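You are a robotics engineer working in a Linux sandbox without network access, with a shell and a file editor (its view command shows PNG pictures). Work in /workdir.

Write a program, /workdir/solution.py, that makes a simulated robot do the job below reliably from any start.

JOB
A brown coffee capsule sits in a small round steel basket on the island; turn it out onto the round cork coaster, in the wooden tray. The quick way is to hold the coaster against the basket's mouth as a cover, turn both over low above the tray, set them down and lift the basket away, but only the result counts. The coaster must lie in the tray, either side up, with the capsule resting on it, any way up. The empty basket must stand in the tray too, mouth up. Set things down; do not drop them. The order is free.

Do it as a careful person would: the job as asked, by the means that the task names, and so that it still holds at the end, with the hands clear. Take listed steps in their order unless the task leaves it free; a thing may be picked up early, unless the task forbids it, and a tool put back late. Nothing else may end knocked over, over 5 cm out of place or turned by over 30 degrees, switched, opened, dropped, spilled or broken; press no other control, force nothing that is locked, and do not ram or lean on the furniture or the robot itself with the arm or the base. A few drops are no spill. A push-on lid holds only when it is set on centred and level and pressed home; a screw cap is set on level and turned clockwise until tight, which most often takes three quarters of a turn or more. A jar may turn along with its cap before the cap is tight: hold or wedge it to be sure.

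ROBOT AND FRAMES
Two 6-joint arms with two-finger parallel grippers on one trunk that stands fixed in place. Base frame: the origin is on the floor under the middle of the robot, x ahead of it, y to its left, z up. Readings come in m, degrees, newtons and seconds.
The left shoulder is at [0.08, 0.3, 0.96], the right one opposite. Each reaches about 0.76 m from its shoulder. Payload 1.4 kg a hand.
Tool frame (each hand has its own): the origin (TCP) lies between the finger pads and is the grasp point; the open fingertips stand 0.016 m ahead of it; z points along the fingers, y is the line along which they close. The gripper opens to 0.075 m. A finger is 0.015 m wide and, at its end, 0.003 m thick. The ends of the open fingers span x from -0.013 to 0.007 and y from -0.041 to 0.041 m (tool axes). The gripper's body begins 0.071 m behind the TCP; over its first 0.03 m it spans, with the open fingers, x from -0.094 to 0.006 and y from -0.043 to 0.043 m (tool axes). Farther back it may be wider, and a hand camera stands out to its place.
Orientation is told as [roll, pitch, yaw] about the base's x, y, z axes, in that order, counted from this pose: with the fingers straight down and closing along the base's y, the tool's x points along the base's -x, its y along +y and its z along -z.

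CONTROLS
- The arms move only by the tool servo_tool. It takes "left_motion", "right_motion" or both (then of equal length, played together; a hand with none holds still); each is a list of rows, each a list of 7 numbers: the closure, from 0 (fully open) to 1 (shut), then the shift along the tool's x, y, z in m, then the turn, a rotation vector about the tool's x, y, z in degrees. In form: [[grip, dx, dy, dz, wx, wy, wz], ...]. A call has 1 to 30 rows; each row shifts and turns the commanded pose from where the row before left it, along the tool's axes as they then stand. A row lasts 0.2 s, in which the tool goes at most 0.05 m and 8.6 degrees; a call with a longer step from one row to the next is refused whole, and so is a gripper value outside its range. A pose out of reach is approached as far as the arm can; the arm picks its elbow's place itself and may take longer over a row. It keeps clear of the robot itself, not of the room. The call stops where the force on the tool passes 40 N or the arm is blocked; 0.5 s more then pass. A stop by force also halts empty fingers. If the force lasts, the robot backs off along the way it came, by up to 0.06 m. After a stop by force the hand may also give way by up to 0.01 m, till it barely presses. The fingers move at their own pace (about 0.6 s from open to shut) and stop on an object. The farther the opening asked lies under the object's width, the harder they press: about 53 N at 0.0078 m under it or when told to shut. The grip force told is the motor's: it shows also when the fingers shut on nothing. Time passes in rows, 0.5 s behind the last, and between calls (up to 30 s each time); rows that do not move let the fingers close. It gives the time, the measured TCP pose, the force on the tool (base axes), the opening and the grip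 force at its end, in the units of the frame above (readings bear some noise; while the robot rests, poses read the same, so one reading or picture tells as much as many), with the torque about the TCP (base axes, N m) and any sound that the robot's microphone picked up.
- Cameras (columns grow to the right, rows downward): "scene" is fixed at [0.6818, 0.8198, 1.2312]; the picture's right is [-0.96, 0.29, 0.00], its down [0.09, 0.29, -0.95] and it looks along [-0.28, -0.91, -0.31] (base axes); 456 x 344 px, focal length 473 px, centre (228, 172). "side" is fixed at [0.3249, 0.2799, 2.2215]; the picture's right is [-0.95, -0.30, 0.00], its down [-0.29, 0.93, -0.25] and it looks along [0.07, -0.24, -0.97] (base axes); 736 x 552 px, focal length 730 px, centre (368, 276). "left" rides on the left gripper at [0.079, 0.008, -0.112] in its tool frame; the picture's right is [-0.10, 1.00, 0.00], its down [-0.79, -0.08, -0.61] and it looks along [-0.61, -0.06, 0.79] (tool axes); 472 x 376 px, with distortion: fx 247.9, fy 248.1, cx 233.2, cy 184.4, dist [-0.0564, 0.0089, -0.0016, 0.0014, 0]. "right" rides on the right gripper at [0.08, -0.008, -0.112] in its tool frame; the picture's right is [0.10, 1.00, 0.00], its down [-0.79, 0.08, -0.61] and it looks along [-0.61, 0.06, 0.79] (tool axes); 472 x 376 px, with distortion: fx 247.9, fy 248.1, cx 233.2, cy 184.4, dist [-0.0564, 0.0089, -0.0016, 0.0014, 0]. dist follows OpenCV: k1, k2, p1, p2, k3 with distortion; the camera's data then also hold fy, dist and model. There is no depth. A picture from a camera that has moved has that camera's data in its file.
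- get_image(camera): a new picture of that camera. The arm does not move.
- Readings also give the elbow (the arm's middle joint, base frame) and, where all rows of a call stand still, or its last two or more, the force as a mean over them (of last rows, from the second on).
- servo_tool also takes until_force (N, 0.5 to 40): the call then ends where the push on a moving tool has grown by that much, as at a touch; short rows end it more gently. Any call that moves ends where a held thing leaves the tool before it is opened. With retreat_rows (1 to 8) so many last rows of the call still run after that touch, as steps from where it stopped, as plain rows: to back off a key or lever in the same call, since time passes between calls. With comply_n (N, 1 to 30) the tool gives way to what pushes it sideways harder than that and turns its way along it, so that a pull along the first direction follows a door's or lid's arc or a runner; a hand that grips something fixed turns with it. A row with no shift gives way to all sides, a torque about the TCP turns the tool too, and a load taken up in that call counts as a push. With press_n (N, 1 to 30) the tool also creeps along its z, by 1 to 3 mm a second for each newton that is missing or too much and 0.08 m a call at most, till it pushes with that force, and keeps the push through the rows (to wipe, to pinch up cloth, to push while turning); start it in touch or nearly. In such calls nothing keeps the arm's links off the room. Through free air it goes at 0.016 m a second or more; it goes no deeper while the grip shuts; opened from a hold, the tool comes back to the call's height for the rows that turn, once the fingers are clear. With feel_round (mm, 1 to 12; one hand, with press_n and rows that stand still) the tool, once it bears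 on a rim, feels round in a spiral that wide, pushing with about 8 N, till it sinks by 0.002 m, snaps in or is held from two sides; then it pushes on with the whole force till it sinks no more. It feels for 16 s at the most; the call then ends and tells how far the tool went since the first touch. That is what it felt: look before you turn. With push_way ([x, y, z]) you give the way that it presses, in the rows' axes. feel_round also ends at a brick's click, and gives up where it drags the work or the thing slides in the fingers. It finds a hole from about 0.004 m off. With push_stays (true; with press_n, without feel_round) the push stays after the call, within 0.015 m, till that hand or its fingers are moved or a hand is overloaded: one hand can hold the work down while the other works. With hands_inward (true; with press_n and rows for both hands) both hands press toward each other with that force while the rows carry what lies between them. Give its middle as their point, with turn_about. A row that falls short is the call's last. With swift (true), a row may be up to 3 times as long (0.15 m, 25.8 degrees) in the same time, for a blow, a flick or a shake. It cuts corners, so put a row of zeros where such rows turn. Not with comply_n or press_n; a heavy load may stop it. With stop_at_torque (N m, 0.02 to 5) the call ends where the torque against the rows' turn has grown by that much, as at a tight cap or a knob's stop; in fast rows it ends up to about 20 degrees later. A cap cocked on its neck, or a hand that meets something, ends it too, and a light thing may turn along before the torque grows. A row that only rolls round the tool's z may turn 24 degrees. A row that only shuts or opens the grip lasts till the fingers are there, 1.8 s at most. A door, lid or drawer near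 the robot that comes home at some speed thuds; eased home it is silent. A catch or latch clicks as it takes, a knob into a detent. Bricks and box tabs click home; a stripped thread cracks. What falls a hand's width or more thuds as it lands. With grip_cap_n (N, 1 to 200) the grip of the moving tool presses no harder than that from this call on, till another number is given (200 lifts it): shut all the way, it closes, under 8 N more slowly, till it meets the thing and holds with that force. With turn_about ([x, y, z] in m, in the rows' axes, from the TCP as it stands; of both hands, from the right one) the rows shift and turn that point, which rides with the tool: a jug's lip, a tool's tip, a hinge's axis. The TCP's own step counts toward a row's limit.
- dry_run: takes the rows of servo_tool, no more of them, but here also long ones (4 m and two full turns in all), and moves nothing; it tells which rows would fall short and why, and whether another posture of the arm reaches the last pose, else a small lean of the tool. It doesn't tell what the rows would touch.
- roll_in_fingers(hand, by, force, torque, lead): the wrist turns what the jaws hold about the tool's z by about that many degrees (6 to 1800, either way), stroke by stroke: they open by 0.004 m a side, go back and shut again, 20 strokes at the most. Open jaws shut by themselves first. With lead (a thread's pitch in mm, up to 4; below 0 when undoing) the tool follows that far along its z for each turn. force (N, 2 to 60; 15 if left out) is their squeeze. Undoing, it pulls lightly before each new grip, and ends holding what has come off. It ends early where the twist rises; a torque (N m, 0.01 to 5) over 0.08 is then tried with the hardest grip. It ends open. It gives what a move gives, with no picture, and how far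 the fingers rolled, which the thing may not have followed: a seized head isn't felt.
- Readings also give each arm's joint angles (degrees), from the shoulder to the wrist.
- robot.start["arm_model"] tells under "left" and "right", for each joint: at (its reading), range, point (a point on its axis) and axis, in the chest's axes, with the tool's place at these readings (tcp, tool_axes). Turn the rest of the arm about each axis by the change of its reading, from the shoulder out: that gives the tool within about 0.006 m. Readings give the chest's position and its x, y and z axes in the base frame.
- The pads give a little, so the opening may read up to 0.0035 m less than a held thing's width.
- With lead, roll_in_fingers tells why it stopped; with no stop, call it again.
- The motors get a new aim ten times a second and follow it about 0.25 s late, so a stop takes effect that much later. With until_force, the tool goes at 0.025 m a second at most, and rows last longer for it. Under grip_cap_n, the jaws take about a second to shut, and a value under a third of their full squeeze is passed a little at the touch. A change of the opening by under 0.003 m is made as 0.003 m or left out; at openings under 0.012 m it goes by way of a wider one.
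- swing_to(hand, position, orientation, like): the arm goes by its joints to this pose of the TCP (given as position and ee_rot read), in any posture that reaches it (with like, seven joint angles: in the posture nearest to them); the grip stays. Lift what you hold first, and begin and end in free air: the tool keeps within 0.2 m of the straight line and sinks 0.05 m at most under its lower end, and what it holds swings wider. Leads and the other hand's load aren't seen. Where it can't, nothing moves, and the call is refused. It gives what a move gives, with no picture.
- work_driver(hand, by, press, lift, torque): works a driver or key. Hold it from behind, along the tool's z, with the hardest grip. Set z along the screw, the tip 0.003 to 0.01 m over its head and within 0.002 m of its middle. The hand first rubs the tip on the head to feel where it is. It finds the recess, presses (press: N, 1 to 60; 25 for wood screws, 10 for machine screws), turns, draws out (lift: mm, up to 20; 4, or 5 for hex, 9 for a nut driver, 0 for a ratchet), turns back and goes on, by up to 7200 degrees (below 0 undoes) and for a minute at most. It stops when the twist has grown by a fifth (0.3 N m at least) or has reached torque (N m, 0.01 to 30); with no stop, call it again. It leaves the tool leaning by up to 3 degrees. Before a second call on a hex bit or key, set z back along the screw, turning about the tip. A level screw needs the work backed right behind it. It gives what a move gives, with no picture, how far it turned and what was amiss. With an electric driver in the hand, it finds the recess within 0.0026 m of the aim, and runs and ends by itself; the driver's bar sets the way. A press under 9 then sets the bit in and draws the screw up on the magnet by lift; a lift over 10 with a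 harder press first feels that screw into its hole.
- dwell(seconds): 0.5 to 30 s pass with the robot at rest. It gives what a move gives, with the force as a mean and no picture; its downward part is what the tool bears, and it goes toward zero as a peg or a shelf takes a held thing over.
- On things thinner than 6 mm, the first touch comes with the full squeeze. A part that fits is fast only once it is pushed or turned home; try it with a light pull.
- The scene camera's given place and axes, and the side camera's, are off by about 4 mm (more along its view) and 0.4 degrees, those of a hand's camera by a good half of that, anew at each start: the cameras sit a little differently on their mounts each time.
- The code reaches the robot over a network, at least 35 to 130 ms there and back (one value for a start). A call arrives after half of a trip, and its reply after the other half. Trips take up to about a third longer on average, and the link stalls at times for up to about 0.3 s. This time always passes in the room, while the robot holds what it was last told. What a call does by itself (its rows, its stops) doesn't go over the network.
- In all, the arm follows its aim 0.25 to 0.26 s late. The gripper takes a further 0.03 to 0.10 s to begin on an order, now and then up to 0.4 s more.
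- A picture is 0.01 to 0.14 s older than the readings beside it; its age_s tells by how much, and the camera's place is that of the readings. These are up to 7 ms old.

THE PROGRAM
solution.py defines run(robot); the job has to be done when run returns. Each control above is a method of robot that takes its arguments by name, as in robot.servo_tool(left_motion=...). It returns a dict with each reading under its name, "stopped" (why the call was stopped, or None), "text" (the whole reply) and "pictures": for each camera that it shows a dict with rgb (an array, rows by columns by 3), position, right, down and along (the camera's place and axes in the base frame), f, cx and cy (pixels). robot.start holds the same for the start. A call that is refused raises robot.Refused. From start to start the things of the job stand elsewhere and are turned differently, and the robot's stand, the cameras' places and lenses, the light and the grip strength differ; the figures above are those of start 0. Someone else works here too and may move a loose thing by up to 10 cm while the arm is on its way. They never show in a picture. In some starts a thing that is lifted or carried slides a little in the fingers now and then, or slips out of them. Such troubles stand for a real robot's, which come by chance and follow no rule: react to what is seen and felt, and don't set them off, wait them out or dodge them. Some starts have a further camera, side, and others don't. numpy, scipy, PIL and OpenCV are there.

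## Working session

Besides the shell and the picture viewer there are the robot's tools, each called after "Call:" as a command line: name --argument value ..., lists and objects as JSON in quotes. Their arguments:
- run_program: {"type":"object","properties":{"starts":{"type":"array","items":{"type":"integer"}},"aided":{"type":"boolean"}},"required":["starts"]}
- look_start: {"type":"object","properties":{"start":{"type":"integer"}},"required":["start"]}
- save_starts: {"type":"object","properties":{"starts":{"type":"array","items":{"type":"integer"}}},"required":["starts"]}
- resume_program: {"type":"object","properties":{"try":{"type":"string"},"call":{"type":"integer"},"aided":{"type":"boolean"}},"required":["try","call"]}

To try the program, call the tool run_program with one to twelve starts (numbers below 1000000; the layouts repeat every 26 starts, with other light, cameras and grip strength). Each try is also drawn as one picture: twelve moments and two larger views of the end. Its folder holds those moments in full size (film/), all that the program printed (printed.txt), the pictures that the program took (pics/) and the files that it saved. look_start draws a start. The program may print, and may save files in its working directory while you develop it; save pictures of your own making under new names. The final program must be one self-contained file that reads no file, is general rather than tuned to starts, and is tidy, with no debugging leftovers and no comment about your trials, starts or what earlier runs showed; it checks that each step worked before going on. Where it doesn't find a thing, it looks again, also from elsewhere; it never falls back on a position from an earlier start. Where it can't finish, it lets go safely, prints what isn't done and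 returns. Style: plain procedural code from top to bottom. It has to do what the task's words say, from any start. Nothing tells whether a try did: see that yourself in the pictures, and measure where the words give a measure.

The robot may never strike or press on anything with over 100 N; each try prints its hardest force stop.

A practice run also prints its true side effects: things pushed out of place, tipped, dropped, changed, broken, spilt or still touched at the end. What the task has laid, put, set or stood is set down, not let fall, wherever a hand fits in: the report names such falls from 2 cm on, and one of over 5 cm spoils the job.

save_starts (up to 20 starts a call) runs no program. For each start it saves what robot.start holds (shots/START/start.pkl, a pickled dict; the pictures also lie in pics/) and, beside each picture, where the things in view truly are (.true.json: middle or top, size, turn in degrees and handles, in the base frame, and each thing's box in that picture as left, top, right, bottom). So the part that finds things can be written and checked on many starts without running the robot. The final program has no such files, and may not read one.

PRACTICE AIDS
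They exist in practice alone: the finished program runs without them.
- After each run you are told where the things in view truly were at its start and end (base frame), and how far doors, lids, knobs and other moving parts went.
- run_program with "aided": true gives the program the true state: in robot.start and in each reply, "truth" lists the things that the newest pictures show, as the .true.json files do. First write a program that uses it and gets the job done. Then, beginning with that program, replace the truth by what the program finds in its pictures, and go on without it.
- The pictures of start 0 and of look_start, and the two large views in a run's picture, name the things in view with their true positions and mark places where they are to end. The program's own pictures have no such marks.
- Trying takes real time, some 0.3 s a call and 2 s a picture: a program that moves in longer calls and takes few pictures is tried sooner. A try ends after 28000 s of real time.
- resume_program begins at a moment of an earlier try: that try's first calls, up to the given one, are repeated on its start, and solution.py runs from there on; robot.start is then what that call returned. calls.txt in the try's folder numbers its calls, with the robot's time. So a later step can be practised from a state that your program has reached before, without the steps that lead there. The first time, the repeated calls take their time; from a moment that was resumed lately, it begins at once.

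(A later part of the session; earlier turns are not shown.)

Call:
run_program --starts '[7801,7802,7803,7804,7807,7811,7812,7814,7815,7817,7818,7822]' --aided false

```text
start 7801: the program ran to its end; ended at 199 s after 145 calls; force stops 0; side effects: none; picture: runs/029_start7801/film.png
truly, at the start (base frame, m): cork coaster middle [0.466, -0.143, 0.878], turned 127.0 degrees; wooden tray top [0.475, 0.305, 0.884], turned -85.0 degrees; coffee capsule middle [0.51, -0.02, 0.892], turned -90.0 degrees; moka basket middle [0.51, -0.02, 0.888], turned -90.0 degrees; wooden tray middle [0.475, 0.305, 0.895], turned -85.0 degrees; egg middle [0.733, -0.217, 0.9], turned 167.0 degrees; earthenware dish middle [0.75, -0.24, 0.891], turned 85.0 degrees
truly, at the end (base frame, m): cork coaster middle [0.499, 0.348, 0.887], turned 169.0 degrees; wooden tray top [0.475, 0.305, 0.884], turned -85.0 degrees; coffee capsule middle [0.508, 0.347, 0.904], turned -37.0 degrees; moka basket middle [0.44, 0.218, 0.897], turned -55.0 degrees; wooden tray middle [0.475, 0.305, 0.895], turned -85.0 degrees

start 7802: the program ran to its end; ended at 189 s after 144 calls; force stops 0; side effects: none; picture: runs/029_start7802/film.png
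truly, at the start (base frame, m): cork coaster middle [0.504, -0.192, 0.878], turned -4.0 degrees; wooden tray top [0.51, 0.3, 0.884], turned -90.0 degrees; coffee capsule middle [0.51, -0.02, 0.892], turned -90.0 degrees; moka basket middle [0.51, -0.02, 0.888], turned -90.0 degrees; wooden tray middle [0.51, 0.3, 0.895], turned -90.0 degrees; egg middle [0.733, -0.217, 0.9], turned 167.0 degrees; egg middle [0.745, -0.273, 0.9], turned 157.0 degrees; earthenware dish middle [0.75, -0.24, 0.891], turned 85.0 degrees
truly, at the end (base frame, m): cork coaster middle [0.525, 0.339, 0.887], turned 28.0 degrees; wooden tray top [0.51, 0.3, 0.884], turned -90.0 degrees; coffee capsule middle [0.534, 0.339, 0.904], turned -35.0 degrees; moka basket middle [0.469, 0.208, 0.897], turned -53.0 degrees; wooden tray middle [0.51, 0.3, 0.895], turned -90.0 degrees

start 7803: the program ran to its end; ended at 225 s after 171 calls; force stops 0; side effects: none; picture: runs/029_start7803/film.png
truly, at the start (base frame, m): cork coaster middle [0.438, -0.258, 0.878], turned -38.0 degrees; wooden tray top [0.51, 0.25, 0.884], turned -90.0 degrees; coffee capsule middle [0.51, -0.07, 0.892], turned -90.0 degrees; moka basket middle [0.51, -0.07, 0.888], turned -90.0 degrees; wooden tray middle [0.51, 0.25, 0.895], turned -90.0 degrees; egg middle [0.733, -0.267, 0.9], turned 167.0 degrees; egg middle [0.745, -0.323, 0.9], turned 157.0 degrees; earthenware dish middle [0.75, -0.29, 0.891], turned 85.0 degrees
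truly, at the end (base frame, m): cork coaster middle [0.533, 0.291, 0.887], turned -12.0 degrees; wooden tray top [0.51, 0.25, 0.884], turned -90.0 degrees; coffee capsule middle [0.541, 0.291, 0.904], turned -47.0 degrees; moka basket middle [0.465, 0.167, 0.897], turned -62.0 degrees; wooden tray middle [0.51, 0.25, 0.895], turned -90.0 degrees

start 7804: the program ran to its end; ended at 209 s after 174 calls; force stops 0; side effects: none; picture: runs/029_start7804/film.png
truly, at the start (base frame, m): cork coaster middle [0.518, -0.184, 0.878], turned -140.0 degrees; wooden tray top [0.48, 0.287, 0.884], turned -84.0 degrees; coffee capsule middle [0.51, -0.02, 0.892], turned -90.0 degrees; moka basket middle [0.51, -0.02, 0.888], turned -90.0 degrees; wooden tray middle [0.48, 0.287, 0.895], turned -84.0 degrees; egg middle [0.733, -0.217, 0.9], turned 167.0 degrees; egg middle [0.745, -0.273, 0.9], turned 157.0 degrees
truly, at the end (base frame, m): cork coaster middle [0.492, 0.328, 0.887], turned -99.0 degrees; wooden tray top [0.48, 0.287, 0.884], turned -84.0 degrees; coffee capsule middle [0.498, 0.326, 0.904], turned -35.0 degrees; moka basket middle [0.444, 0.202, 0.897], turned -56.0 degrees; wooden tray middle [0.48, 0.287, 0.895], turned -84.0 degrees

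start 7807: the program ran to its end; ended at 198 s after 146 calls; force stops 0; side effects: none; picture: runs/029_start7807/film.png
truly, at the start (base frame, m): cork coaster middle [0.477, -0.194, 0.878], turned -58.0 degrees; wooden tray top [0.529, 0.242, 0.884], turned -93.0 degrees; coffee capsule middle [0.56, -0.02, 0.892], turned -90.0 degrees; moka basket middle [0.56, -0.02, 0.888], turned -90.0 degrees; wooden tray middle [0.529, 0.242, 0.895], turned -93.0 degrees
truly, at the end (base frame, m): cork coaster middle [0.547, 0.28, 0.887], turned -31.0 degrees; wooden tray top [0.529, 0.242, 0.884], turned -94.0 degrees; coffee capsule middle [0.554, 0.281, 0.904], turned -47.0 degrees; moka basket middle [0.483, 0.158, 0.897], turned -58.0 degrees; wooden tray middle [0.529, 0.242, 0.895], turned -94.0 degrees

start 7811: the program ran to its end; ended at 184 s after 140 calls; force stops 0; side effects: none; picture: runs/029_start7811/film.png
truly, at the start (base frame, m): cork coaster middle [0.454, -0.22, 0.878], turned -161.0 degrees; wooden tray top [0.427, 0.263, 0.884], turned 85.0 degrees; coffee capsule middle [0.46, -0.07, 0.892], turned -90.0 degrees; moka basket middle [0.46, -0.07, 0.888], turned -90.0 degrees; wooden tray middle [0.427, 0.263, 0.895], turned 85.0 degrees; egg middle [0.695, -0.323, 0.9], turned 157.0 degrees; egg middle [0.683, -0.267, 0.9], turned 167.0 degrees; earthenware dish middle [0.7, -0.29, 0.891], turned 85.0 degrees
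truly, at the end (base frame, m): cork coaster middle [0.448, 0.303, 0.887], turned -137.0 degrees; wooden tray top [0.427, 0.263, 0.884], turned 85.0 degrees; coffee capsule middle [0.456, 0.301, 0.904], turned -45.0 degrees; moka basket middle [0.384, 0.18, 0.897], turned -67.0 degrees; wooden tray middle [0.427, 0.263, 0.895], turned 85.0 degrees

start 7812: the program ran to its end; ended at 210 s after 170 calls; force stops 0; side effects: none; picture: runs/029_start7812/film.png
truly, at the start (base frame, m): cork coaster middle [0.592, -0.217, 0.878], turned 65.0 degrees; wooden tray top [0.51, 0.25, 0.884], turned -90.0 degrees; coffee capsule middle [0.51, -0.07, 0.892], turned -90.0 degrees; moka basket middle [0.51, -0.07, 0.888], turned -90.0 degrees; wooden tray middle [0.51, 0.25, 0.895], turned -90.0 degrees; egg middle [0.733, -0.267, 0.9], turned 167.0 degrees; egg middle [0.745, -0.323, 0.9], turned 157.0 degrees; earthenware dish middle [0.75, -0.29, 0.891], turned 85.0 degrees
truly, at the end (base frame, m): cork coaster middle [0.532, 0.296, 0.887], turned 93.0 degrees; wooden tray top [0.51, 0.25, 0.884], turned -90.0 degrees; coffee capsule middle [0.539, 0.296, 0.904], turned -48.0 degrees; moka basket middle [0.472, 0.163, 0.897], turned -66.0 degrees; wooden tray middle [0.51, 0.25, 0.895], turned -90.0 degrees

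start 7814: the program ran to its end; ended at 195 s after 143 calls; force stops 0; side effects: none; picture: runs/029_start7814/film.png
truly, at the start (base frame, m): cork coaster middle [0.474, -0.228, 0.878], turned -123.0 degrees; wooden tray top [0.51, 0.25, 0.884], turned -90.0 degrees; coffee capsule middle [0.51, -0.07, 0.892], turned -90.0 degrees; moka basket middle [0.51, -0.07, 0.888], turned -90.0 degrees; wooden tray middle [0.51, 0.25, 0.895], turned -90.0 degrees; egg middle [0.733, -0.267, 0.9], turned 167.0 degrees; egg middle [0.745, -0.323, 0.9], turned 157.0 degrees; earthenware dish middle [0.75, -0.29, 0.891], turned 85.0 degrees
truly, at the end (base frame, m): cork coaster middle [0.52, 0.289, 0.887], turned -88.0 degrees; wooden tray top [0.51, 0.25, 0.884], turned -90.0 degrees; coffee capsule middle [0.528, 0.288, 0.904], turned -43.0 degrees; moka basket middle [0.46, 0.166, 0.897], turned -49.0 degrees; wooden tray middle [0.51, 0.25, 0.895], turned -90.0 degrees

start 7815: the program ran to its end; ended at 184 s after 143 calls; force stops 0; side effects: none; picture: runs/029_start7815/film.png
truly, at the start (base frame, m): cork coaster middle [0.392, -0.191, 0.878], turned 46.0 degrees; wooden tray top [0.425, 0.26, 0.884], turned -89.0 degrees; coffee capsule middle [0.46, -0.02, 0.892], turned -90.0 degrees; moka basket middle [0.46, -0.02, 0.888], turned -90.0 degrees; wooden tray middle [0.425, 0.26, 0.895], turned -89.0 degrees; teaspoon middle [0.68, -0.4, 0.877], turned -21.0 degrees; egg middle [0.695, -0.273, 0.9], turned 157.0 degrees; egg middle [0.683, -0.217, 0.9], turned 167.0 degrees; earthenware dish middle [0.7, -0.24, 0.891], turned 85.0 degrees
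truly, at the end (base frame, m): cork coaster middle [0.443, 0.304, 0.887], turned 81.0 degrees; wooden tray top [0.425, 0.26, 0.884], turned -89.0 degrees; coffee capsule middle [0.451, 0.306, 0.904], turned -44.0 degrees; moka basket middle [0.387, 0.179, 0.897], turned -65.0 degrees; wooden tray middle [0.425, 0.26, 0.895], turned -89.0 degrees

start 7817: the program ran to its end; ended at 220 s after 171 calls; force stops 0; side effects: none; picture: runs/029_start7817/film.png
truly, at the start (base frame, m): cork coaster middle [0.475, -0.242, 0.878], turned 40.0 degrees; wooden tray top [0.51, 0.25, 0.884], turned -90.0 degrees; coffee capsule middle [0.51, -0.07, 0.892], turned -90.0 degrees; moka basket middle [0.51, -0.07, 0.888], turned -90.0 degrees; wooden tray middle [0.51, 0.25, 0.895], turned -90.0 degrees; egg middle [0.733, -0.267, 0.9], turned 167.0 degrees; egg middle [0.745, -0.323, 0.9], turned 157.0 degrees; earthenware dish middle [0.75, -0.29, 0.891], turned 85.0 degrees
truly, at the end (base frame, m): cork coaster middle [0.528, 0.293, 0.887], turned 64.0 degrees; wooden tray top [0.51, 0.25, 0.884], turned -90.0 degrees; coffee capsule middle [0.534, 0.293, 0.904], turned -46.0 degrees; moka basket middle [0.468, 0.163, 0.897], turned -61.0 degrees; wooden tray middle [0.51, 0.25, 0.895], turned -90.0 degrees

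start 7818: the program ran to its end; ended at 215 s after 169 calls; force stops 0; side effects: none; picture: runs/029_start7818/film.png
truly, at the start (base frame, m): cork coaster middle [0.584, -0.231, 0.878], turned 0.0 degrees; wooden tray top [0.49, 0.216, 0.884], turned -83.0 degrees; coffee capsule middle [0.51, -0.07, 0.892], turned -90.0 degrees; moka basket middle [0.51, -0.07, 0.888], turned -90.0 degrees; wooden tray middle [0.49, 0.216, 0.895], turned -83.0 degrees; egg middle [0.733, -0.267, 0.9], turned 167.0 degrees; egg middle [0.745, -0.323, 0.9], turned 157.0 degrees; earthenware dish middle [0.75, -0.29, 0.891], turned 85.0 degrees
truly, at the end (base frame, m): cork coaster middle [0.498, 0.264, 0.887], turned 37.0 degrees; wooden tray top [0.49, 0.216, 0.884], turned -83.0 degrees; coffee capsule middle [0.505, 0.266, 0.904], turned -36.0 degrees; moka basket middle [0.455, 0.13, 0.897], turned -66.0 degrees; wooden tray middle [0.49, 0.216, 0.895], turned -83.0 degrees

start 7822: the program ran to its end; ended at 226 s after 176 calls; force stops 0; side effects: none; picture: runs/029_start7822/film.png
truly, at the start (base frame, m): cork coaster middle [0.547, -0.254, 0.878], turned -157.0 degrees; wooden tray top [0.489, 0.27, 0.884], turned 83.0 degrees; coffee capsule middle [0.51, -0.07, 0.892], turned -90.0 degrees; moka basket middle [0.51, -0.07, 0.888], turned -90.0 degrees; wooden tray middle [0.489, 0.27, 0.895], turned 83.0 degrees; egg middle [0.733, -0.267, 0.9], turned 167.0 degrees; egg middle [0.745, -0.323, 0.9], turned 157.0 degrees; earthenware dish middle [0.75, -0.29, 0.891], turned 85.0 degrees
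truly, at the end (base frame, m): cork coaster middle [0.515, 0.314, 0.887], turned -125.0 degrees; wooden tray top [0.489, 0.27, 0.884], turned 83.0 degrees; coffee capsule middle [0.524, 0.313, 0.904], turned -42.0 degrees; moka basket middle [0.445, 0.188, 0.897], turned -64.0 degrees; wooden tray middle [0.489, 0.27, 0.895], turned 83.0 degrees
```

View /workdir/runs/029_start7818/film.png

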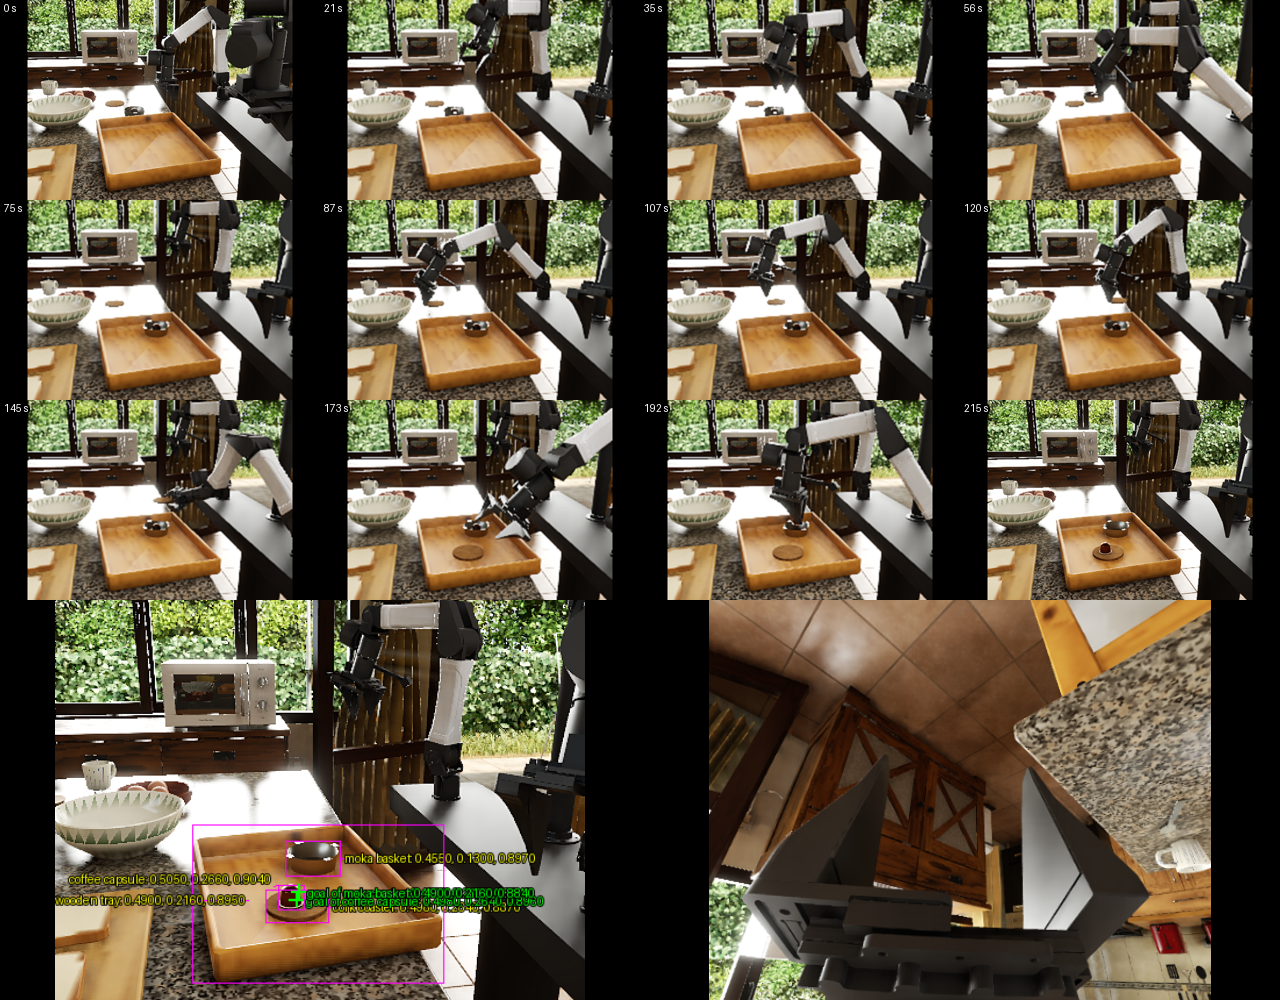

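Call:
run_program --starts '[7800,7805,7806,7808,7809,7813,7816,7819,7820,7823,7824,7825]' --aided false

```text
start 7800: the program ran to its end; ended at 225 s after 168 calls; force stops 0; side effects: none; picture: runs/030_start7800/film.png
truly, at the start (base frame, m): cork coaster middle [0.541, -0.309, 0.878], turned 172.0 degrees; wooden tray top [0.52, 0.199, 0.884], turned -89.0 degrees; coffee capsule middle [0.56, -0.12, 0.892], turned -90.0 degrees; moka basket middle [0.56, -0.12, 0.888], turned -90.0 degrees; wooden tray middle [0.52, 0.199, 0.895], turned -89.0 degrees
truly, at the end (base frame, m): cork coaster middle [0.54, 0.249, 0.887], turned -168.0 degrees; wooden tray top [0.52, 0.199, 0.884], turned -89.0 degrees; coffee capsule middle [0.546, 0.247, 0.904], turned -70.0 degrees; moka basket middle [0.473, 0.109, 0.897], turned -91.0 degrees; wooden tray middle [0.52, 0.199, 0.895], turned -89.0 degrees

start 7805: the program ran to its end; ended at 182 s after 142 calls; force stops 0; side effects: none; picture: runs/030_start7805/film.png
truly, at the start (base frame, m): cork coaster middle [0.468, -0.233, 0.878], turned 53.0 degrees; wooden tray top [0.479, 0.241, 0.884], turned 80.0 degrees; coffee capsule middle [0.51, -0.07, 0.892], turned -90.0 degrees; moka basket middle [0.51, -0.07, 0.888], turned -90.0 degrees; wooden tray middle [0.479, 0.241, 0.895], turned 80.0 degrees; egg middle [0.733, -0.267, 0.9], turned 167.0 degrees; egg middle [0.745, -0.323, 0.9], turned 157.0 degrees; earthenware dish middle [0.75, -0.29, 0.891], turned 85.0 degrees
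truly, at the end (base frame, m): cork coaster middle [0.495, 0.284, 0.887], turned 76.0 degrees; wooden tray top [0.479, 0.241, 0.884], turned 80.0 degrees; coffee capsule middle [0.502, 0.281, 0.904], turned -89.0 degrees; moka basket middle [0.407, 0.155, 0.897], turned -90.0 degrees; wooden tray middle [0.479, 0.241, 0.895], turned 80.0 degrees

start 7806: the program ran to its end; ended at 189 s after 151 calls; force stops 0; side effects: none; picture: runs/030_start7806/film.png
truly, at the start (base frame, m): cork coaster middle [0.485, -0.188, 0.878], turned -58.0 degrees; wooden tray top [0.429, 0.196, 0.884], turned 79.0 degrees; coffee capsule middle [0.46, -0.07, 0.892], turned -90.0 degrees; moka basket middle [0.46, -0.07, 0.888], turned -90.0 degrees; wooden tray middle [0.429, 0.196, 0.895], turned 79.0 degrees; egg middle [0.695, -0.323, 0.9], turned 157.0 degrees; egg middle [0.683, -0.267, 0.9], turned 167.0 degrees; earthenware dish middle [0.7, -0.29, 0.891], turned 85.0 degrees
truly, at the end (base frame, m): cork coaster middle [0.447, 0.241, 0.887], turned -42.0 degrees; wooden tray top [0.429, 0.196, 0.884], turned 78.0 degrees; coffee capsule middle [0.452, 0.238, 0.904], turned -62.0 degrees; moka basket middle [0.365, 0.114, 0.897], turned -79.0 degrees; wooden tray middle [0.429, 0.196, 0.895], turned 78.0 degrees

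start 7808: the program ran to its end; ended at 191 s after 142 calls; force stops 0; side effects: none; picture: runs/030_start7808/film.png
truly, at the start (base frame, m): cork coaster middle [0.515, -0.183, 0.878], turned 5.0 degrees; wooden tray top [0.526, 0.31, 0.884], turned -100.0 degrees; coffee capsule middle [0.56, -0.02, 0.892], turned -90.0 degrees; moka basket middle [0.56, -0.02, 0.888], turned -90.0 degrees; wooden tray middle [0.526, 0.31, 0.895], turned -100.0 degrees
truly, at the end (base frame, m): cork coaster middle [0.534, 0.353, 0.887], turned 45.0 degrees; wooden tray top [0.526, 0.31, 0.884], turned -100.0 degrees; coffee capsule middle [0.54, 0.353, 0.904], turned -33.0 degrees; moka basket middle [0.465, 0.234, 0.897], turned -42.0 degrees; wooden tray middle [0.526, 0.31, 0.895], turned -100.0 degrees

start 7809: the program ran to its end; ended at 207 s after 168 calls; force stops 0; side effects: none; picture: runs/030_start7809/film.png
truly, at the start (base frame, m): cork coaster middle [0.476, -0.304, 0.878], turned 59.0 degrees; wooden tray top [0.51, 0.2, 0.884], turned -90.0 degrees; coffee capsule middle [0.51, -0.12, 0.892], turned -90.0 degrees; moka basket middle [0.51, -0.12, 0.888], turned -90.0 degrees; wooden tray middle [0.51, 0.2, 0.895], turned -90.0 degrees; egg middle [0.733, -0.317, 0.9], turned 167.0 degrees; egg middle [0.745, -0.373, 0.9], turned 157.0 degrees; earthenware dish middle [0.75, -0.34, 0.891], turned 85.0 degrees
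truly, at the end (base frame, m): cork coaster middle [0.521, 0.247, 0.887], turned 79.0 degrees; wooden tray top [0.51, 0.2, 0.884], turned -90.0 degrees; coffee capsule middle [0.527, 0.245, 0.904], turned -87.0 degrees; moka basket middle [0.451, 0.107, 0.897], turned -100.0 degrees

start 7813: the program ran to its end; ended at 218 s after 165 calls; force stops 0; side effects: none; picture: runs/030_start7813/film.png
truly, at the start (base frame, m): cork coaster middle [0.505, -0.284, 0.878], turned -115.0 degrees; wooden tray top [0.46, 0.2, 0.884], turned -90.0 degrees; coffee capsule middle [0.46, -0.12, 0.892], turned -90.0 degrees; moka basket middle [0.46, -0.12, 0.888], turned -90.0 degrees; wooden tray middle [0.46, 0.2, 0.895], turned -90.0 degrees; egg middle [0.683, -0.317, 0.9], turned 167.0 degrees; egg middle [0.695, -0.373, 0.9], turned 157.0 degrees; earthenware dish middle [0.7, -0.34, 0.891], turned 85.0 degrees; teaspoon middle [0.68, -0.5, 0.877], turned -21.0 degrees; egg middle [0.732, -0.325, 0.901], turned -50.0 degrees
truly, at the end (base frame, m): cork coaster middle [0.48, 0.245, 0.887], turned -90.0 degrees; wooden tray top [0.46, 0.2, 0.884], turned -90.0 degrees; coffee capsule middle [0.486, 0.242, 0.904], turned -94.0 degrees; moka basket middle [0.409, 0.103, 0.897], turned -96.0 degrees; wooden tray middle [0.46, 0.2, 0.895], turned -90.0 degrees

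start 7816: the program ran to its end; ended at 221 s after 170 calls; force stops 0; side effects: none; picture: runs/030_start7816/film.png
truly, at the start (base frame, m): cork coaster middle [0.585, -0.251, 0.878], turned 127.0 degrees; wooden tray top [0.517, 0.229, 0.884], turned 89.0 degrees; coffee capsule middle [0.56, -0.07, 0.892], turned -90.0 degrees; moka basket middle [0.56, -0.07, 0.888], turned -90.0 degrees; wooden tray middle [0.517, 0.229, 0.895], turned 89.0 degrees
truly, at the end (base frame, m): cork coaster middle [0.528, 0.27, 0.887], turned 161.0 degrees; wooden tray top [0.517, 0.229, 0.884], turned 89.0 degrees; coffee capsule middle [0.535, 0.266, 0.904], turned -72.0 degrees; moka basket middle [0.465, 0.13, 0.897], turned -93.0 degrees; wooden tray middle [0.517, 0.229, 0.895], turned 89.0 degrees

start 7819: the program ran to its end; ended at 177 s after 139 calls; force stops 0; side effects: none; picture: runs/030_start7819/film.png
truly, at the start (base frame, m): cork coaster middle [0.377, -0.232, 0.878], turned -21.0 degrees; wooden tray top [0.453, 0.215, 0.884], turned 89.0 degrees; coffee capsule middle [0.46, -0.07, 0.892], turned -90.0 degrees; moka basket middle [0.46, -0.07, 0.888], turned -90.0 degrees; wooden tray middle [0.453, 0.215, 0.895], turned 89.0 degrees; egg middle [0.695, -0.323, 0.9], turned 157.0 degrees; egg middle [0.683, -0.267, 0.9], turned 167.0 degrees; teaspoon middle [0.68, -0.45, 0.877], turned -21.0 degrees; earthenware dish middle [0.7, -0.29, 0.891], turned 85.0 degrees
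truly, at the end (base frame, m): cork coaster middle [0.473, 0.261, 0.887], turned 14.0 degrees; wooden tray top [0.453, 0.215, 0.884], turned 89.0 degrees; coffee capsule middle [0.481, 0.26, 0.904], turned -82.0 degrees; moka basket middle [0.402, 0.117, 0.897], turned -88.0 degrees; wooden tray middle [0.453, 0.215, 0.895], turned 89.0 degrees

start 7820: the program ran to its end; ended at 221 s after 167 calls; force stops 0; side effects: none; picture: runs/030_start7820/film.png
truly, at the start (base frame, m): cork coaster middle [0.57, -0.274, 0.878], turned -55.0 degrees; wooden tray top [0.51, 0.2, 0.884], turned -90.0 degrees; coffee capsule middle [0.51, -0.12, 0.892], turned -90.0 degrees; moka basket middle [0.51, -0.12, 0.888], turned -90.0 degrees; wooden tray middle [0.51, 0.2, 0.895], turned -90.0 degrees; egg middle [0.733, -0.317, 0.9], turned 167.0 degrees; egg middle [0.745, -0.373, 0.9], turned 157.0 degrees; earthenware dish middle [0.75, -0.34, 0.891], turned 85.0 degrees
truly, at the end (base frame, m): cork coaster middle [0.521, 0.245, 0.887], turned -24.0 degrees; wooden tray top [0.51, 0.2, 0.884], turned -90.0 degrees; coffee capsule middle [0.527, 0.244, 0.904], turned -73.0 degrees; moka basket middle [0.455, 0.108, 0.897], turned -89.0 degrees; wooden tray middle [0.51, 0.2, 0.895], turned -90.0 degrees

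start 7823: the program ran to its end; ended at 216 s after 180 calls; force stops 0; side effects: none; picture: runs/030_start7823/film.png
truly, at the start (base frame, m): cork coaster middle [0.491, -0.211, 0.878], turned -173.0 degrees; wooden tray top [0.476, 0.261, 0.884], turned -81.0 degrees; coffee capsule middle [0.51, -0.07, 0.892], turned -90.0 degrees; moka basket middle [0.51, -0.07, 0.888], turned -90.0 degrees; wooden tray middle [0.476, 0.261, 0.895], turned -81.0 degrees; egg middle [0.733, -0.267, 0.9], turned 167.0 degrees; earthenware dish middle [0.75, -0.29, 0.891], turned 85.0 degrees
truly, at the end (base frame, m): cork coaster middle [0.492, 0.303, 0.887], turned -139.0 degrees; wooden tray top [0.476, 0.261, 0.884], turned -82.0 degrees; coffee capsule middle [0.497, 0.304, 0.904], turned -24.0 degrees; moka basket middle [0.44, 0.17, 0.897], turned -48.0 degrees; wooden tray middle [0.476, 0.261, 0.895], turned -82.0 degrees

start 7824: the program ran to its end; ended at 210 s after 170 calls; force stops 0; side effects: none; picture: runs/030_start7824/film.png
truly, at the start (base frame, m): cork coaster middle [0.559, -0.223, 0.878], turned -101.0 degrees; wooden tray top [0.482, 0.259, 0.884], turned -92.0 degrees; coffee capsule middle [0.51, -0.07, 0.892], turned -90.0 degrees; moka basket middle [0.51, -0.07, 0.888], turned -90.0 degrees; wooden tray middle [0.482, 0.259, 0.895], turned -92.0 degrees; egg middle [0.733, -0.267, 0.9], turned 167.0 degrees; egg middle [0.745, -0.323, 0.9], turned 157.0 degrees; earthenware dish middle [0.75, -0.29, 0.891], turned 85.0 degrees
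truly, at the end (base frame, m): cork coaster middle [0.505, 0.301, 0.887], turned -66.0 degrees; wooden tray top [0.482, 0.259, 0.884], turned -92.0 degrees; coffee capsule middle [0.514, 0.299, 0.904], turned -45.0 degrees; moka basket middle [0.442, 0.178, 0.897], turned -61.0 degrees; wooden tray middle [0.482, 0.259, 0.895], turned -92.0 degrees

start 7825: the program ran to its end; ended at 212 s after 169 calls; force stops 0; side effects: none; picture: runs/030_start7825/film.png
truly, at the start (base frame, m): cork coaster middle [0.43, -0.274, 0.878], turned -78.0 degrees; wooden tray top [0.51, 0.2, 0.884], turned -90.0 degrees; coffee capsule middle [0.51, -0.12, 0.892], turned -90.0 degrees; moka basket middle [0.51, -0.12, 0.888], turned -90.0 degrees; wooden tray middle [0.51, 0.2, 0.895], turned -90.0 degrees
truly, at the end (base frame, m): cork coaster middle [0.53, 0.241, 0.887], turned -61.0 degrees; wooden tray top [0.51, 0.2, 0.884], turned -90.0 degrees; coffee capsule middle [0.536, 0.239, 0.904], turned -72.0 degrees; moka basket middle [0.458, 0.104, 0.897], turned -92.0 degrees
```

Call:
run_program --starts '[31417,27182,161803,141421,57721,866025,223606,693147,301029,915965,120205,466920]' --aided false

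```text
start 31417: the program ran to its end; ended at 215 s after 171 calls; force stops 0; side effects: none; picture: runs/031_start31417/film.png
truly, at the start (base frame, m): cork coaster middle [0.476, -0.304, 0.878], turned 59.0 degrees; wooden tray top [0.51, 0.2, 0.884], turned -90.0 degrees; coffee capsule middle [0.51, -0.12, 0.892], turned -90.0 degrees; moka basket middle [0.51, -0.12, 0.888], turned -90.0 degrees; wooden tray middle [0.51, 0.2, 0.895], turned -90.0 degrees; egg middle [0.733, -0.317, 0.9], turned 167.0 degrees; egg middle [0.745, -0.373, 0.9], turned 157.0 degrees; earthenware dish middle [0.75, -0.34, 0.891], turned 85.0 degrees
truly, at the end (base frame, m): cork coaster middle [0.524, 0.246, 0.887], turned 82.0 degrees; wooden tray top [0.51, 0.2, 0.884], turned -90.0 degrees; coffee capsule middle [0.529, 0.248, 0.904], turned -114.0 degrees; moka basket middle [0.454, 0.108, 0.897], turned -92.0 degrees

start 27182: the program ran to its end; ended at 211 s after 168 calls; force stops 0; side effects: none; picture: runs/031_start27182/film.png
truly, at the start (base frame, m): cork coaster middle [0.592, -0.217, 0.878], turned 65.0 degrees; wooden tray top [0.51, 0.25, 0.884], turned -90.0 degrees; coffee capsule middle [0.51, -0.07, 0.892], turned -90.0 degrees; moka basket middle [0.51, -0.07, 0.888], turned -90.0 degrees; wooden tray middle [0.51, 0.25, 0.895], turned -90.0 degrees; egg middle [0.733, -0.267, 0.9], turned 167.0 degrees; egg middle [0.745, -0.323, 0.9], turned 157.0 degrees; earthenware dish middle [0.75, -0.29, 0.891], turned 85.0 degrees
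truly, at the end (base frame, m): cork coaster middle [0.524, 0.296, 0.887], turned 97.0 degrees; wooden tray top [0.51, 0.25, 0.884], turned -90.0 degrees; coffee capsule middle [0.527, 0.293, 0.904], turned -44.0 degrees; moka basket middle [0.468, 0.163, 0.897], turned -62.0 degrees; wooden tray middle [0.51, 0.25, 0.895], turned -90.0 degrees

start 161803: the program ran to its end; ended at 188 s after 140 calls; force stops 0; side effects: none; picture: runs/031_start161803/film.png
truly, at the start (base frame, m): cork coaster middle [0.468, -0.233, 0.878], turned 53.0 degrees; wooden tray top [0.479, 0.241, 0.884], turned 80.0 degrees; coffee capsule middle [0.51, -0.07, 0.892], turned -90.0 degrees; moka basket middle [0.51, -0.07, 0.888], turned -90.0 degrees; wooden tray middle [0.479, 0.241, 0.895], turned 80.0 degrees; egg middle [0.733, -0.267, 0.9], turned 167.0 degrees; egg middle [0.745, -0.323, 0.9], turned 157.0 degrees; earthenware dish middle [0.75, -0.29, 0.891], turned 85.0 degrees
truly, at the end (base frame, m): cork coaster middle [0.494, 0.285, 0.887], turned 94.0 degrees; wooden tray top [0.479, 0.241, 0.884], turned 80.0 degrees; coffee capsule middle [0.499, 0.285, 0.904], turned -57.0 degrees; moka basket middle [0.412, 0.157, 0.897], turned -86.0 degrees; wooden tray middle [0.479, 0.241, 0.895], turned 80.0 degrees

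start 141421: the program ran to its end; ended at 230 s after 180 calls; force stops 0; side effects: none; picture: runs/031_start141421/film.png
truly, at the start (base frame, m): cork coaster middle [0.477, -0.194, 0.878], turned -58.0 degrees; wooden tray top [0.529, 0.242, 0.884], turned -93.0 degrees; coffee capsule middle [0.56, -0.02, 0.892], turned -90.0 degrees; moka basket middle [0.56, -0.02, 0.888], turned -90.0 degrees; wooden tray middle [0.529, 0.242, 0.895], turned -93.0 degrees
truly, at the end (base frame, m): cork coaster middle [0.548, 0.281, 0.887], turned -31.0 degrees; wooden tray top [0.529, 0.242, 0.884], turned -93.0 degrees; coffee capsule middle [0.558, 0.279, 0.904], turned -41.0 degrees; moka basket middle [0.481, 0.159, 0.897], turned -61.0 degrees; wooden tray middle [0.529, 0.242, 0.895], turned -93.0 degrees

start 57721: the program ran to its end; ended at 193 s after 140 calls; force stops 0; side effects: none; picture: runs/031_start57721/film.png
truly, at the start (base frame, m): cork coaster middle [0.466, -0.143, 0.878], turned 127.0 degrees; wooden tray top [0.475, 0.305, 0.884], turned -85.0 degrees; coffee capsule middle [0.51, -0.02, 0.892], turned -90.0 degrees; moka basket middle [0.51, -0.02, 0.888], turned -90.0 degrees; wooden tray middle [0.475, 0.305, 0.895], turned -85.0 degrees; egg middle [0.733, -0.217, 0.9], turned 167.0 degrees; egg middle [0.745, -0.273, 0.9], turned 157.0 degrees; earthenware dish middle [0.75, -0.24, 0.891], turned 85.0 degrees
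truly, at the end (base frame, m): cork coaster middle [0.495, 0.349, 0.887], turned 168.0 degrees; wooden tray top [0.475, 0.305, 0.884], turned -85.0 degrees; coffee capsule middle [0.501, 0.349, 0.904], turned -41.0 degrees; moka basket middle [0.442, 0.219, 0.897], turned -58.0 degrees; wooden tray middle [0.475, 0.305, 0.895], turned -85.0 degrees

start 866025: the program ran to its end; ended at 184 s after 139 calls; force stops 0; side effects: none; picture: runs/031_start866025/film.png
truly, at the start (base frame, m): cork coaster middle [0.475, -0.242, 0.878], turned 40.0 degrees; wooden tray top [0.51, 0.25, 0.884], turned -90.0 degrees; coffee capsule middle [0.51, -0.07, 0.892], turned -90.0 degrees; moka basket middle [0.51, -0.07, 0.888], turned -90.0 degrees; wooden tray middle [0.51, 0.25, 0.895], turned -90.0 degrees; egg middle [0.733, -0.267, 0.9], turned 167.0 degrees; egg middle [0.745, -0.323, 0.9], turned 157.0 degrees; earthenware dish middle [0.75, -0.29, 0.891], turned 85.0 degrees
truly, at the end (base frame, m): cork coaster middle [0.527, 0.293, 0.887], turned 74.0 degrees; wooden tray top [0.51, 0.25, 0.884], turned -90.0 degrees; coffee capsule middle [0.535, 0.291, 0.904], turned -41.0 degrees; moka basket middle [0.465, 0.162, 0.897], turned -62.0 degrees; wooden tray middle [0.51, 0.25, 0.895], turned -90.0 degrees

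start 223606: the program ran to its end; ended at 273 s after 219 calls; force stops 0; side effects: none; picture: runs/031_start223606/film.png
truly, at the start (base frame, m): cork coaster middle [0.485, -0.188, 0.878], turned -58.0 degrees; wooden tray top [0.429, 0.196, 0.884], turned 79.0 degrees; coffee capsule middle [0.46, -0.07, 0.892], turned -90.0 degrees; moka basket middle [0.46, -0.07, 0.888], turned -90.0 degrees; wooden tray middle [0.429, 0.196, 0.895], turned 79.0 degrees; egg middle [0.695, -0.323, 0.9], turned 157.0 degrees; egg middle [0.683, -0.267, 0.9], turned 167.0 degrees; teaspoon middle [0.68, -0.45, 0.877], turned -21.0 degrees; earthenware dish middle [0.7, -0.29, 0.891], turned 85.0 degrees
truly, at the end (base frame, m): cork coaster middle [0.447, 0.24, 0.887], turned -41.0 degrees; wooden tray top [0.429, 0.196, 0.884], turned 78.0 degrees; coffee capsule middle [0.452, 0.239, 0.904], turned -56.0 degrees; moka basket middle [0.367, 0.119, 0.897], turned -77.0 degrees; wooden tray middle [0.429, 0.196, 0.895], turned 78.0 degrees

start 693147: the program ran to its end; ended at 201 s after 163 calls; force stops 0; side effects: none; picture: runs/031_start693147/film.png
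truly, at the start (base frame, m): cork coaster middle [0.505, -0.284, 0.878], turned -115.0 degrees; wooden tray top [0.46, 0.2, 0.884], turned -90.0 degrees; coffee capsule middle [0.46, -0.12, 0.892], turned -90.0 degrees; moka basket middle [0.46, -0.12, 0.888], turned -90.0 degrees; wooden tray middle [0.46, 0.2, 0.895], turned -90.0 degrees; egg middle [0.683, -0.317, 0.9], turned 167.0 degrees; egg middle [0.695, -0.373, 0.9], turned 157.0 degrees; earthenware dish middle [0.7, -0.34, 0.891], turned 85.0 degrees; teaspoon middle [0.68, -0.5, 0.877], turned -21.0 degrees; egg middle [0.732, -0.325, 0.901], turned -50.0 degrees
truly, at the end (base frame, m): cork coaster middle [0.487, 0.241, 0.887], turned -90.0 degrees; wooden tray top [0.46, 0.2, 0.884], turned -90.0 degrees; coffee capsule middle [0.493, 0.238, 0.904], turned -63.0 degrees; moka basket middle [0.414, 0.101, 0.897], turned -87.0 degrees; wooden tray middle [0.46, 0.2, 0.895], turned -90.0 degrees

start 301029: the program ran to its end; ended at 188 s after 142 calls; force stops 0; side effects: none; picture: runs/031_start301029/film.png
truly, at the start (base frame, m): cork coaster middle [0.466, -0.143, 0.878], turned 127.0 degrees; wooden tray top [0.475, 0.305, 0.884], turned -85.0 degrees; coffee capsule middle [0.51, -0.02, 0.892], turned -90.0 degrees; moka basket middle [0.51, -0.02, 0.888], turned -90.0 degrees; wooden tray middle [0.475, 0.305, 0.895], turned -85.0 degrees; egg middle [0.733, -0.217, 0.9], turned 167.0 degrees; egg middle [0.745, -0.273, 0.9], turned 157.0 degrees; earthenware dish middle [0.75, -0.24, 0.891], turned 85.0 degrees
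truly, at the end (base frame, m): cork coaster middle [0.497, 0.348, 0.887], turned 157.0 degrees; wooden tray top [0.475, 0.305, 0.884], turned -85.0 degrees; coffee capsule middle [0.502, 0.348, 0.904], turned -37.0 degrees; moka basket middle [0.439, 0.219, 0.897], turned -56.0 degrees; wooden tray middle [0.475, 0.305, 0.895], turned -85.0 degrees

start 915965: the program ran to its end; ended at 182 s after 143 calls; force stops 0; side effects: none; picture: runs/031_start915965/film.png
truly, at the start (base frame, m): cork coaster middle [0.454, -0.22, 0.878], turned -161.0 degrees; wooden tray top [0.427, 0.263, 0.884], turned 85.0 degrees; coffee capsule middle [0.46, -0.07, 0.892], turned -90.0 degrees; moka basket middle [0.46, -0.07, 0.888], turned -90.0 degrees; wooden tray middle [0.427, 0.263, 0.895], turned 85.0 degrees; egg middle [0.695, -0.323, 0.9], turned 157.0 degrees; egg middle [0.683, -0.267, 0.9], turned 167.0 degrees; earthenware dish middle [0.7, -0.29, 0.891], turned 85.0 degrees
truly, at the end (base frame, m): cork coaster middle [0.443, 0.303, 0.887], turned -124.0 degrees; wooden tray top [0.427, 0.263, 0.884], turned 85.0 degrees; coffee capsule middle [0.451, 0.303, 0.904], turned -46.0 degrees; moka basket middle [0.377, 0.182, 0.897], turned -66.0 degrees; wooden tray middle [0.427, 0.263, 0.895], turned 85.0 degrees

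start 120205: the program ran to its end; ended at 198 s after 146 calls; force stops 0; side effects: none; picture: runs/031_start120205/film.png
truly, at the start (base frame, m): cork coaster middle [0.477, -0.194, 0.878], turned -58.0 degrees; wooden tray top [0.529, 0.242, 0.884], turned -93.0 degrees; coffee capsule middle [0.56, -0.02, 0.892], turned -90.0 degrees; moka basket middle [0.56, -0.02, 0.888], turned -90.0 degrees; wooden tray middle [0.529, 0.242, 0.895], turned -93.0 degrees
truly, at the end (base frame, m): cork coaster middle [0.551, 0.284, 0.887], turned -32.0 degrees; wooden tray top [0.529, 0.242, 0.884], turned -94.0 degrees; coffee capsule middle [0.56, 0.282, 0.904], turned -44.0 degrees; moka basket middle [0.484, 0.155, 0.897], turned -63.0 degrees; wooden tray middle [0.529, 0.242, 0.895], turned -94.0 degrees

start 466920: the program ran to its end; ended at 296 s after 239 calls; force stops 0; side effects: none; picture: runs/031_start466920/film.png
truly, at the start (base frame, m): cork coaster middle [0.592, -0.217, 0.878], turned 65.0 degrees; wooden tray top [0.51, 0.25, 0.884], turned -90.0 degrees; coffee capsule middle [0.51, -0.07, 0.892], turned -90.0 degrees; moka basket middle [0.51, -0.07, 0.888], turned -90.0 degrees; wooden tray middle [0.51, 0.25, 0.895], turned -90.0 degrees; egg middle [0.733, -0.267, 0.9], turned 167.0 degrees; egg middle [0.745, -0.323, 0.9], turned 157.0 degrees; earthenware dish middle [0.75, -0.29, 0.891], turned 85.0 degrees
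truly, at the end (base frame, m): cork coaster middle [0.524, 0.293, 0.887], turned 90.0 degrees; wooden tray top [0.51, 0.25, 0.884], turned -90.0 degrees; coffee capsule middle [0.534, 0.292, 0.904], turned -44.0 degrees; moka basket middle [0.467, 0.159, 0.897], turned -60.0 degrees; wooden tray middle [0.51, 0.25, 0.895], turned -90.0 degrees
```

```bash
cd /workdir && python3 - <<'E'
import cv2,glob,numpy as np
ims=[]
for d in sorted(glob.glob('runs/029_*')+glob.glob('runs/030_*')+glob.glob('runs/031_*')):
    big=cv2.imread(d+'/film.png')[600:,:640]
    m=(big[...,0]>200)&(big[...,1]<70)&(big[...,2]>200)
    im=cv2.imread(sorted(glob.glob(d+'/film/*'))[-1])
    ys,xs=np.nonzero(m); 
    cx,cy=(int(np.median(xs)),int(np.median(ys))) if len(xs) else (320,280)
    x0=np.clip(cx-120,0,400); y0=np.clip(cy-90,0,220)
    c=im[y0:y0+180,x0:x0+240].copy(); cv2.putText(c,d[14:],(3,14),0,.5,(0,255,0),1); ims.append(c)
while len(ims)%6: ims.append(ims[0]*0)
cv2.imwrite('v/t.png',np.vstack([np.hstack(ims[i:i+6]) for i in range(0,len(ims),6)]))
E
cat runs/029_*/printed.txt runs/030_*/printed.txt runs/031_*/printed.txt | sort | uniq -c; cmp solution.py final_029.py && echo same; awk 'length>120' solution.py | wc -l; grep -n -i -E 'open\(|pickle|truth|DEBUG|trial|start [0-9]' solution.py
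```

```text
same
0
```

View /workdir/v/t.png

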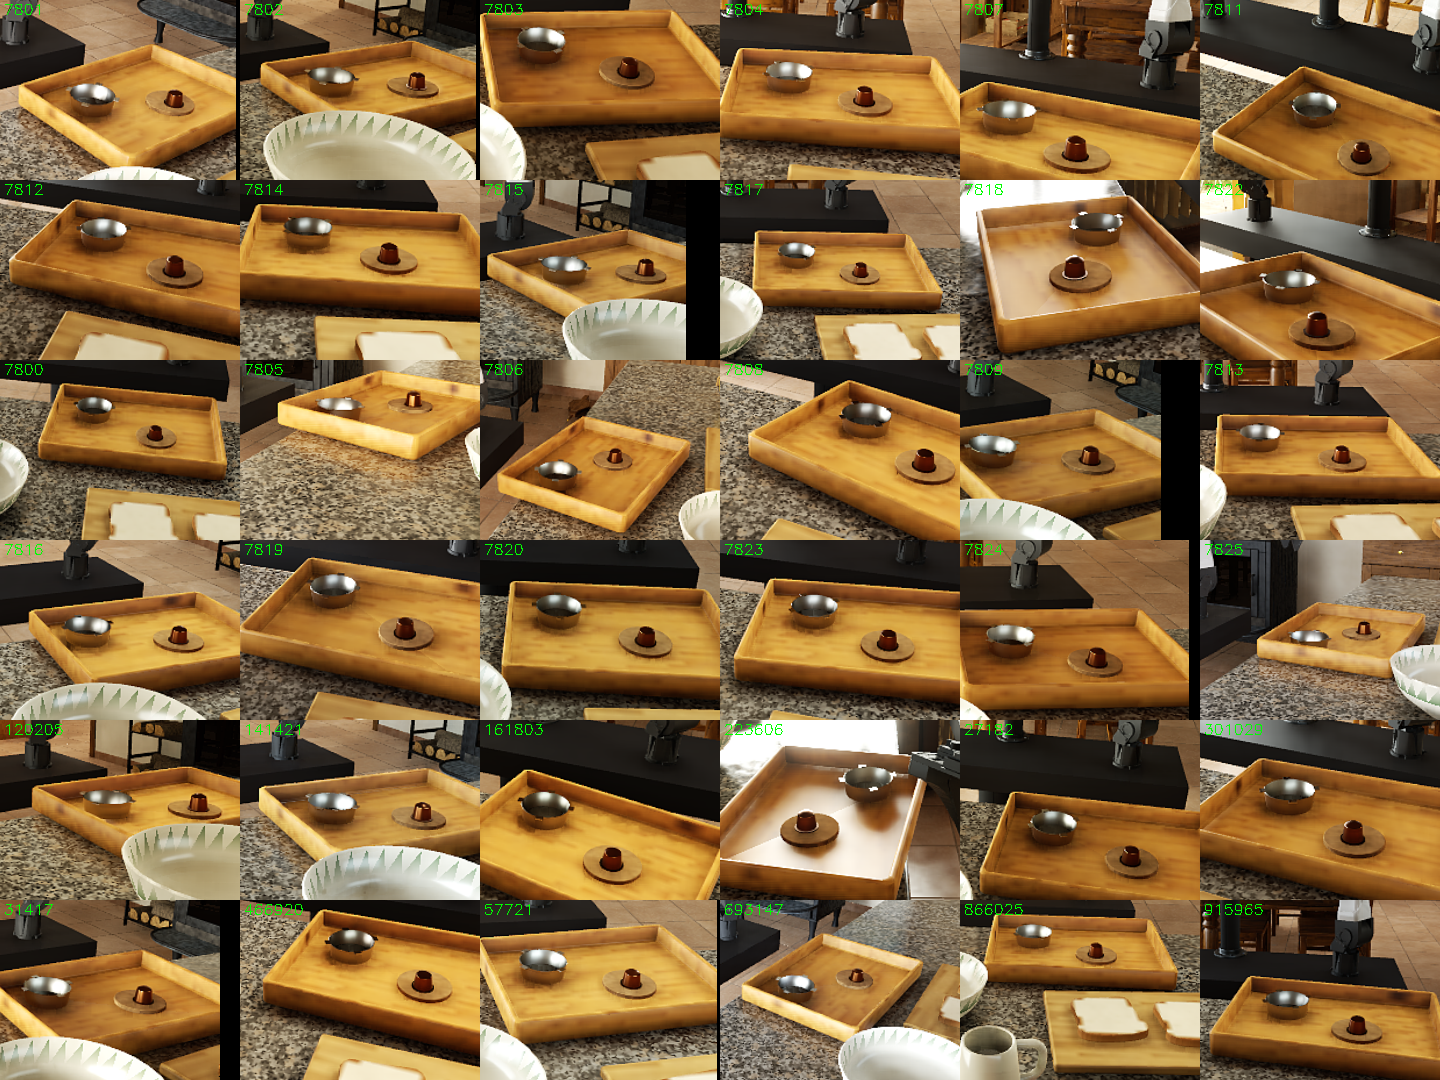

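```bash
cd /workdir && for d in 031_start223606 031_start466920; do python3 - $d <<'E'
import sys,glob,cv2,numpy as np
d=sys.argv[1]; ims=[]
fs=[f for f in sorted(glob.glob('runs/%s/pics/*.png'%d)) if '000_' not in f][8:]
for f in fs:
    im=cv2.resize(cv2.imread(f)[:280],None,fx=.42,fy=.42,interpolation=cv2.INTER_AREA); cv2.putText(im,f[-13:-4].strip('/'),(3,112),0,.4,(0,255,0),1); ims.append(im)
while len(ims)%8: ims.append(ims[0]*0)
cv2.imwrite('v/%s.png'%d,np.vstack([np.hstack(ims[i:i+8]) for i in range(0,len(ims),8)]))
E
done
```

```text
(no output)
```

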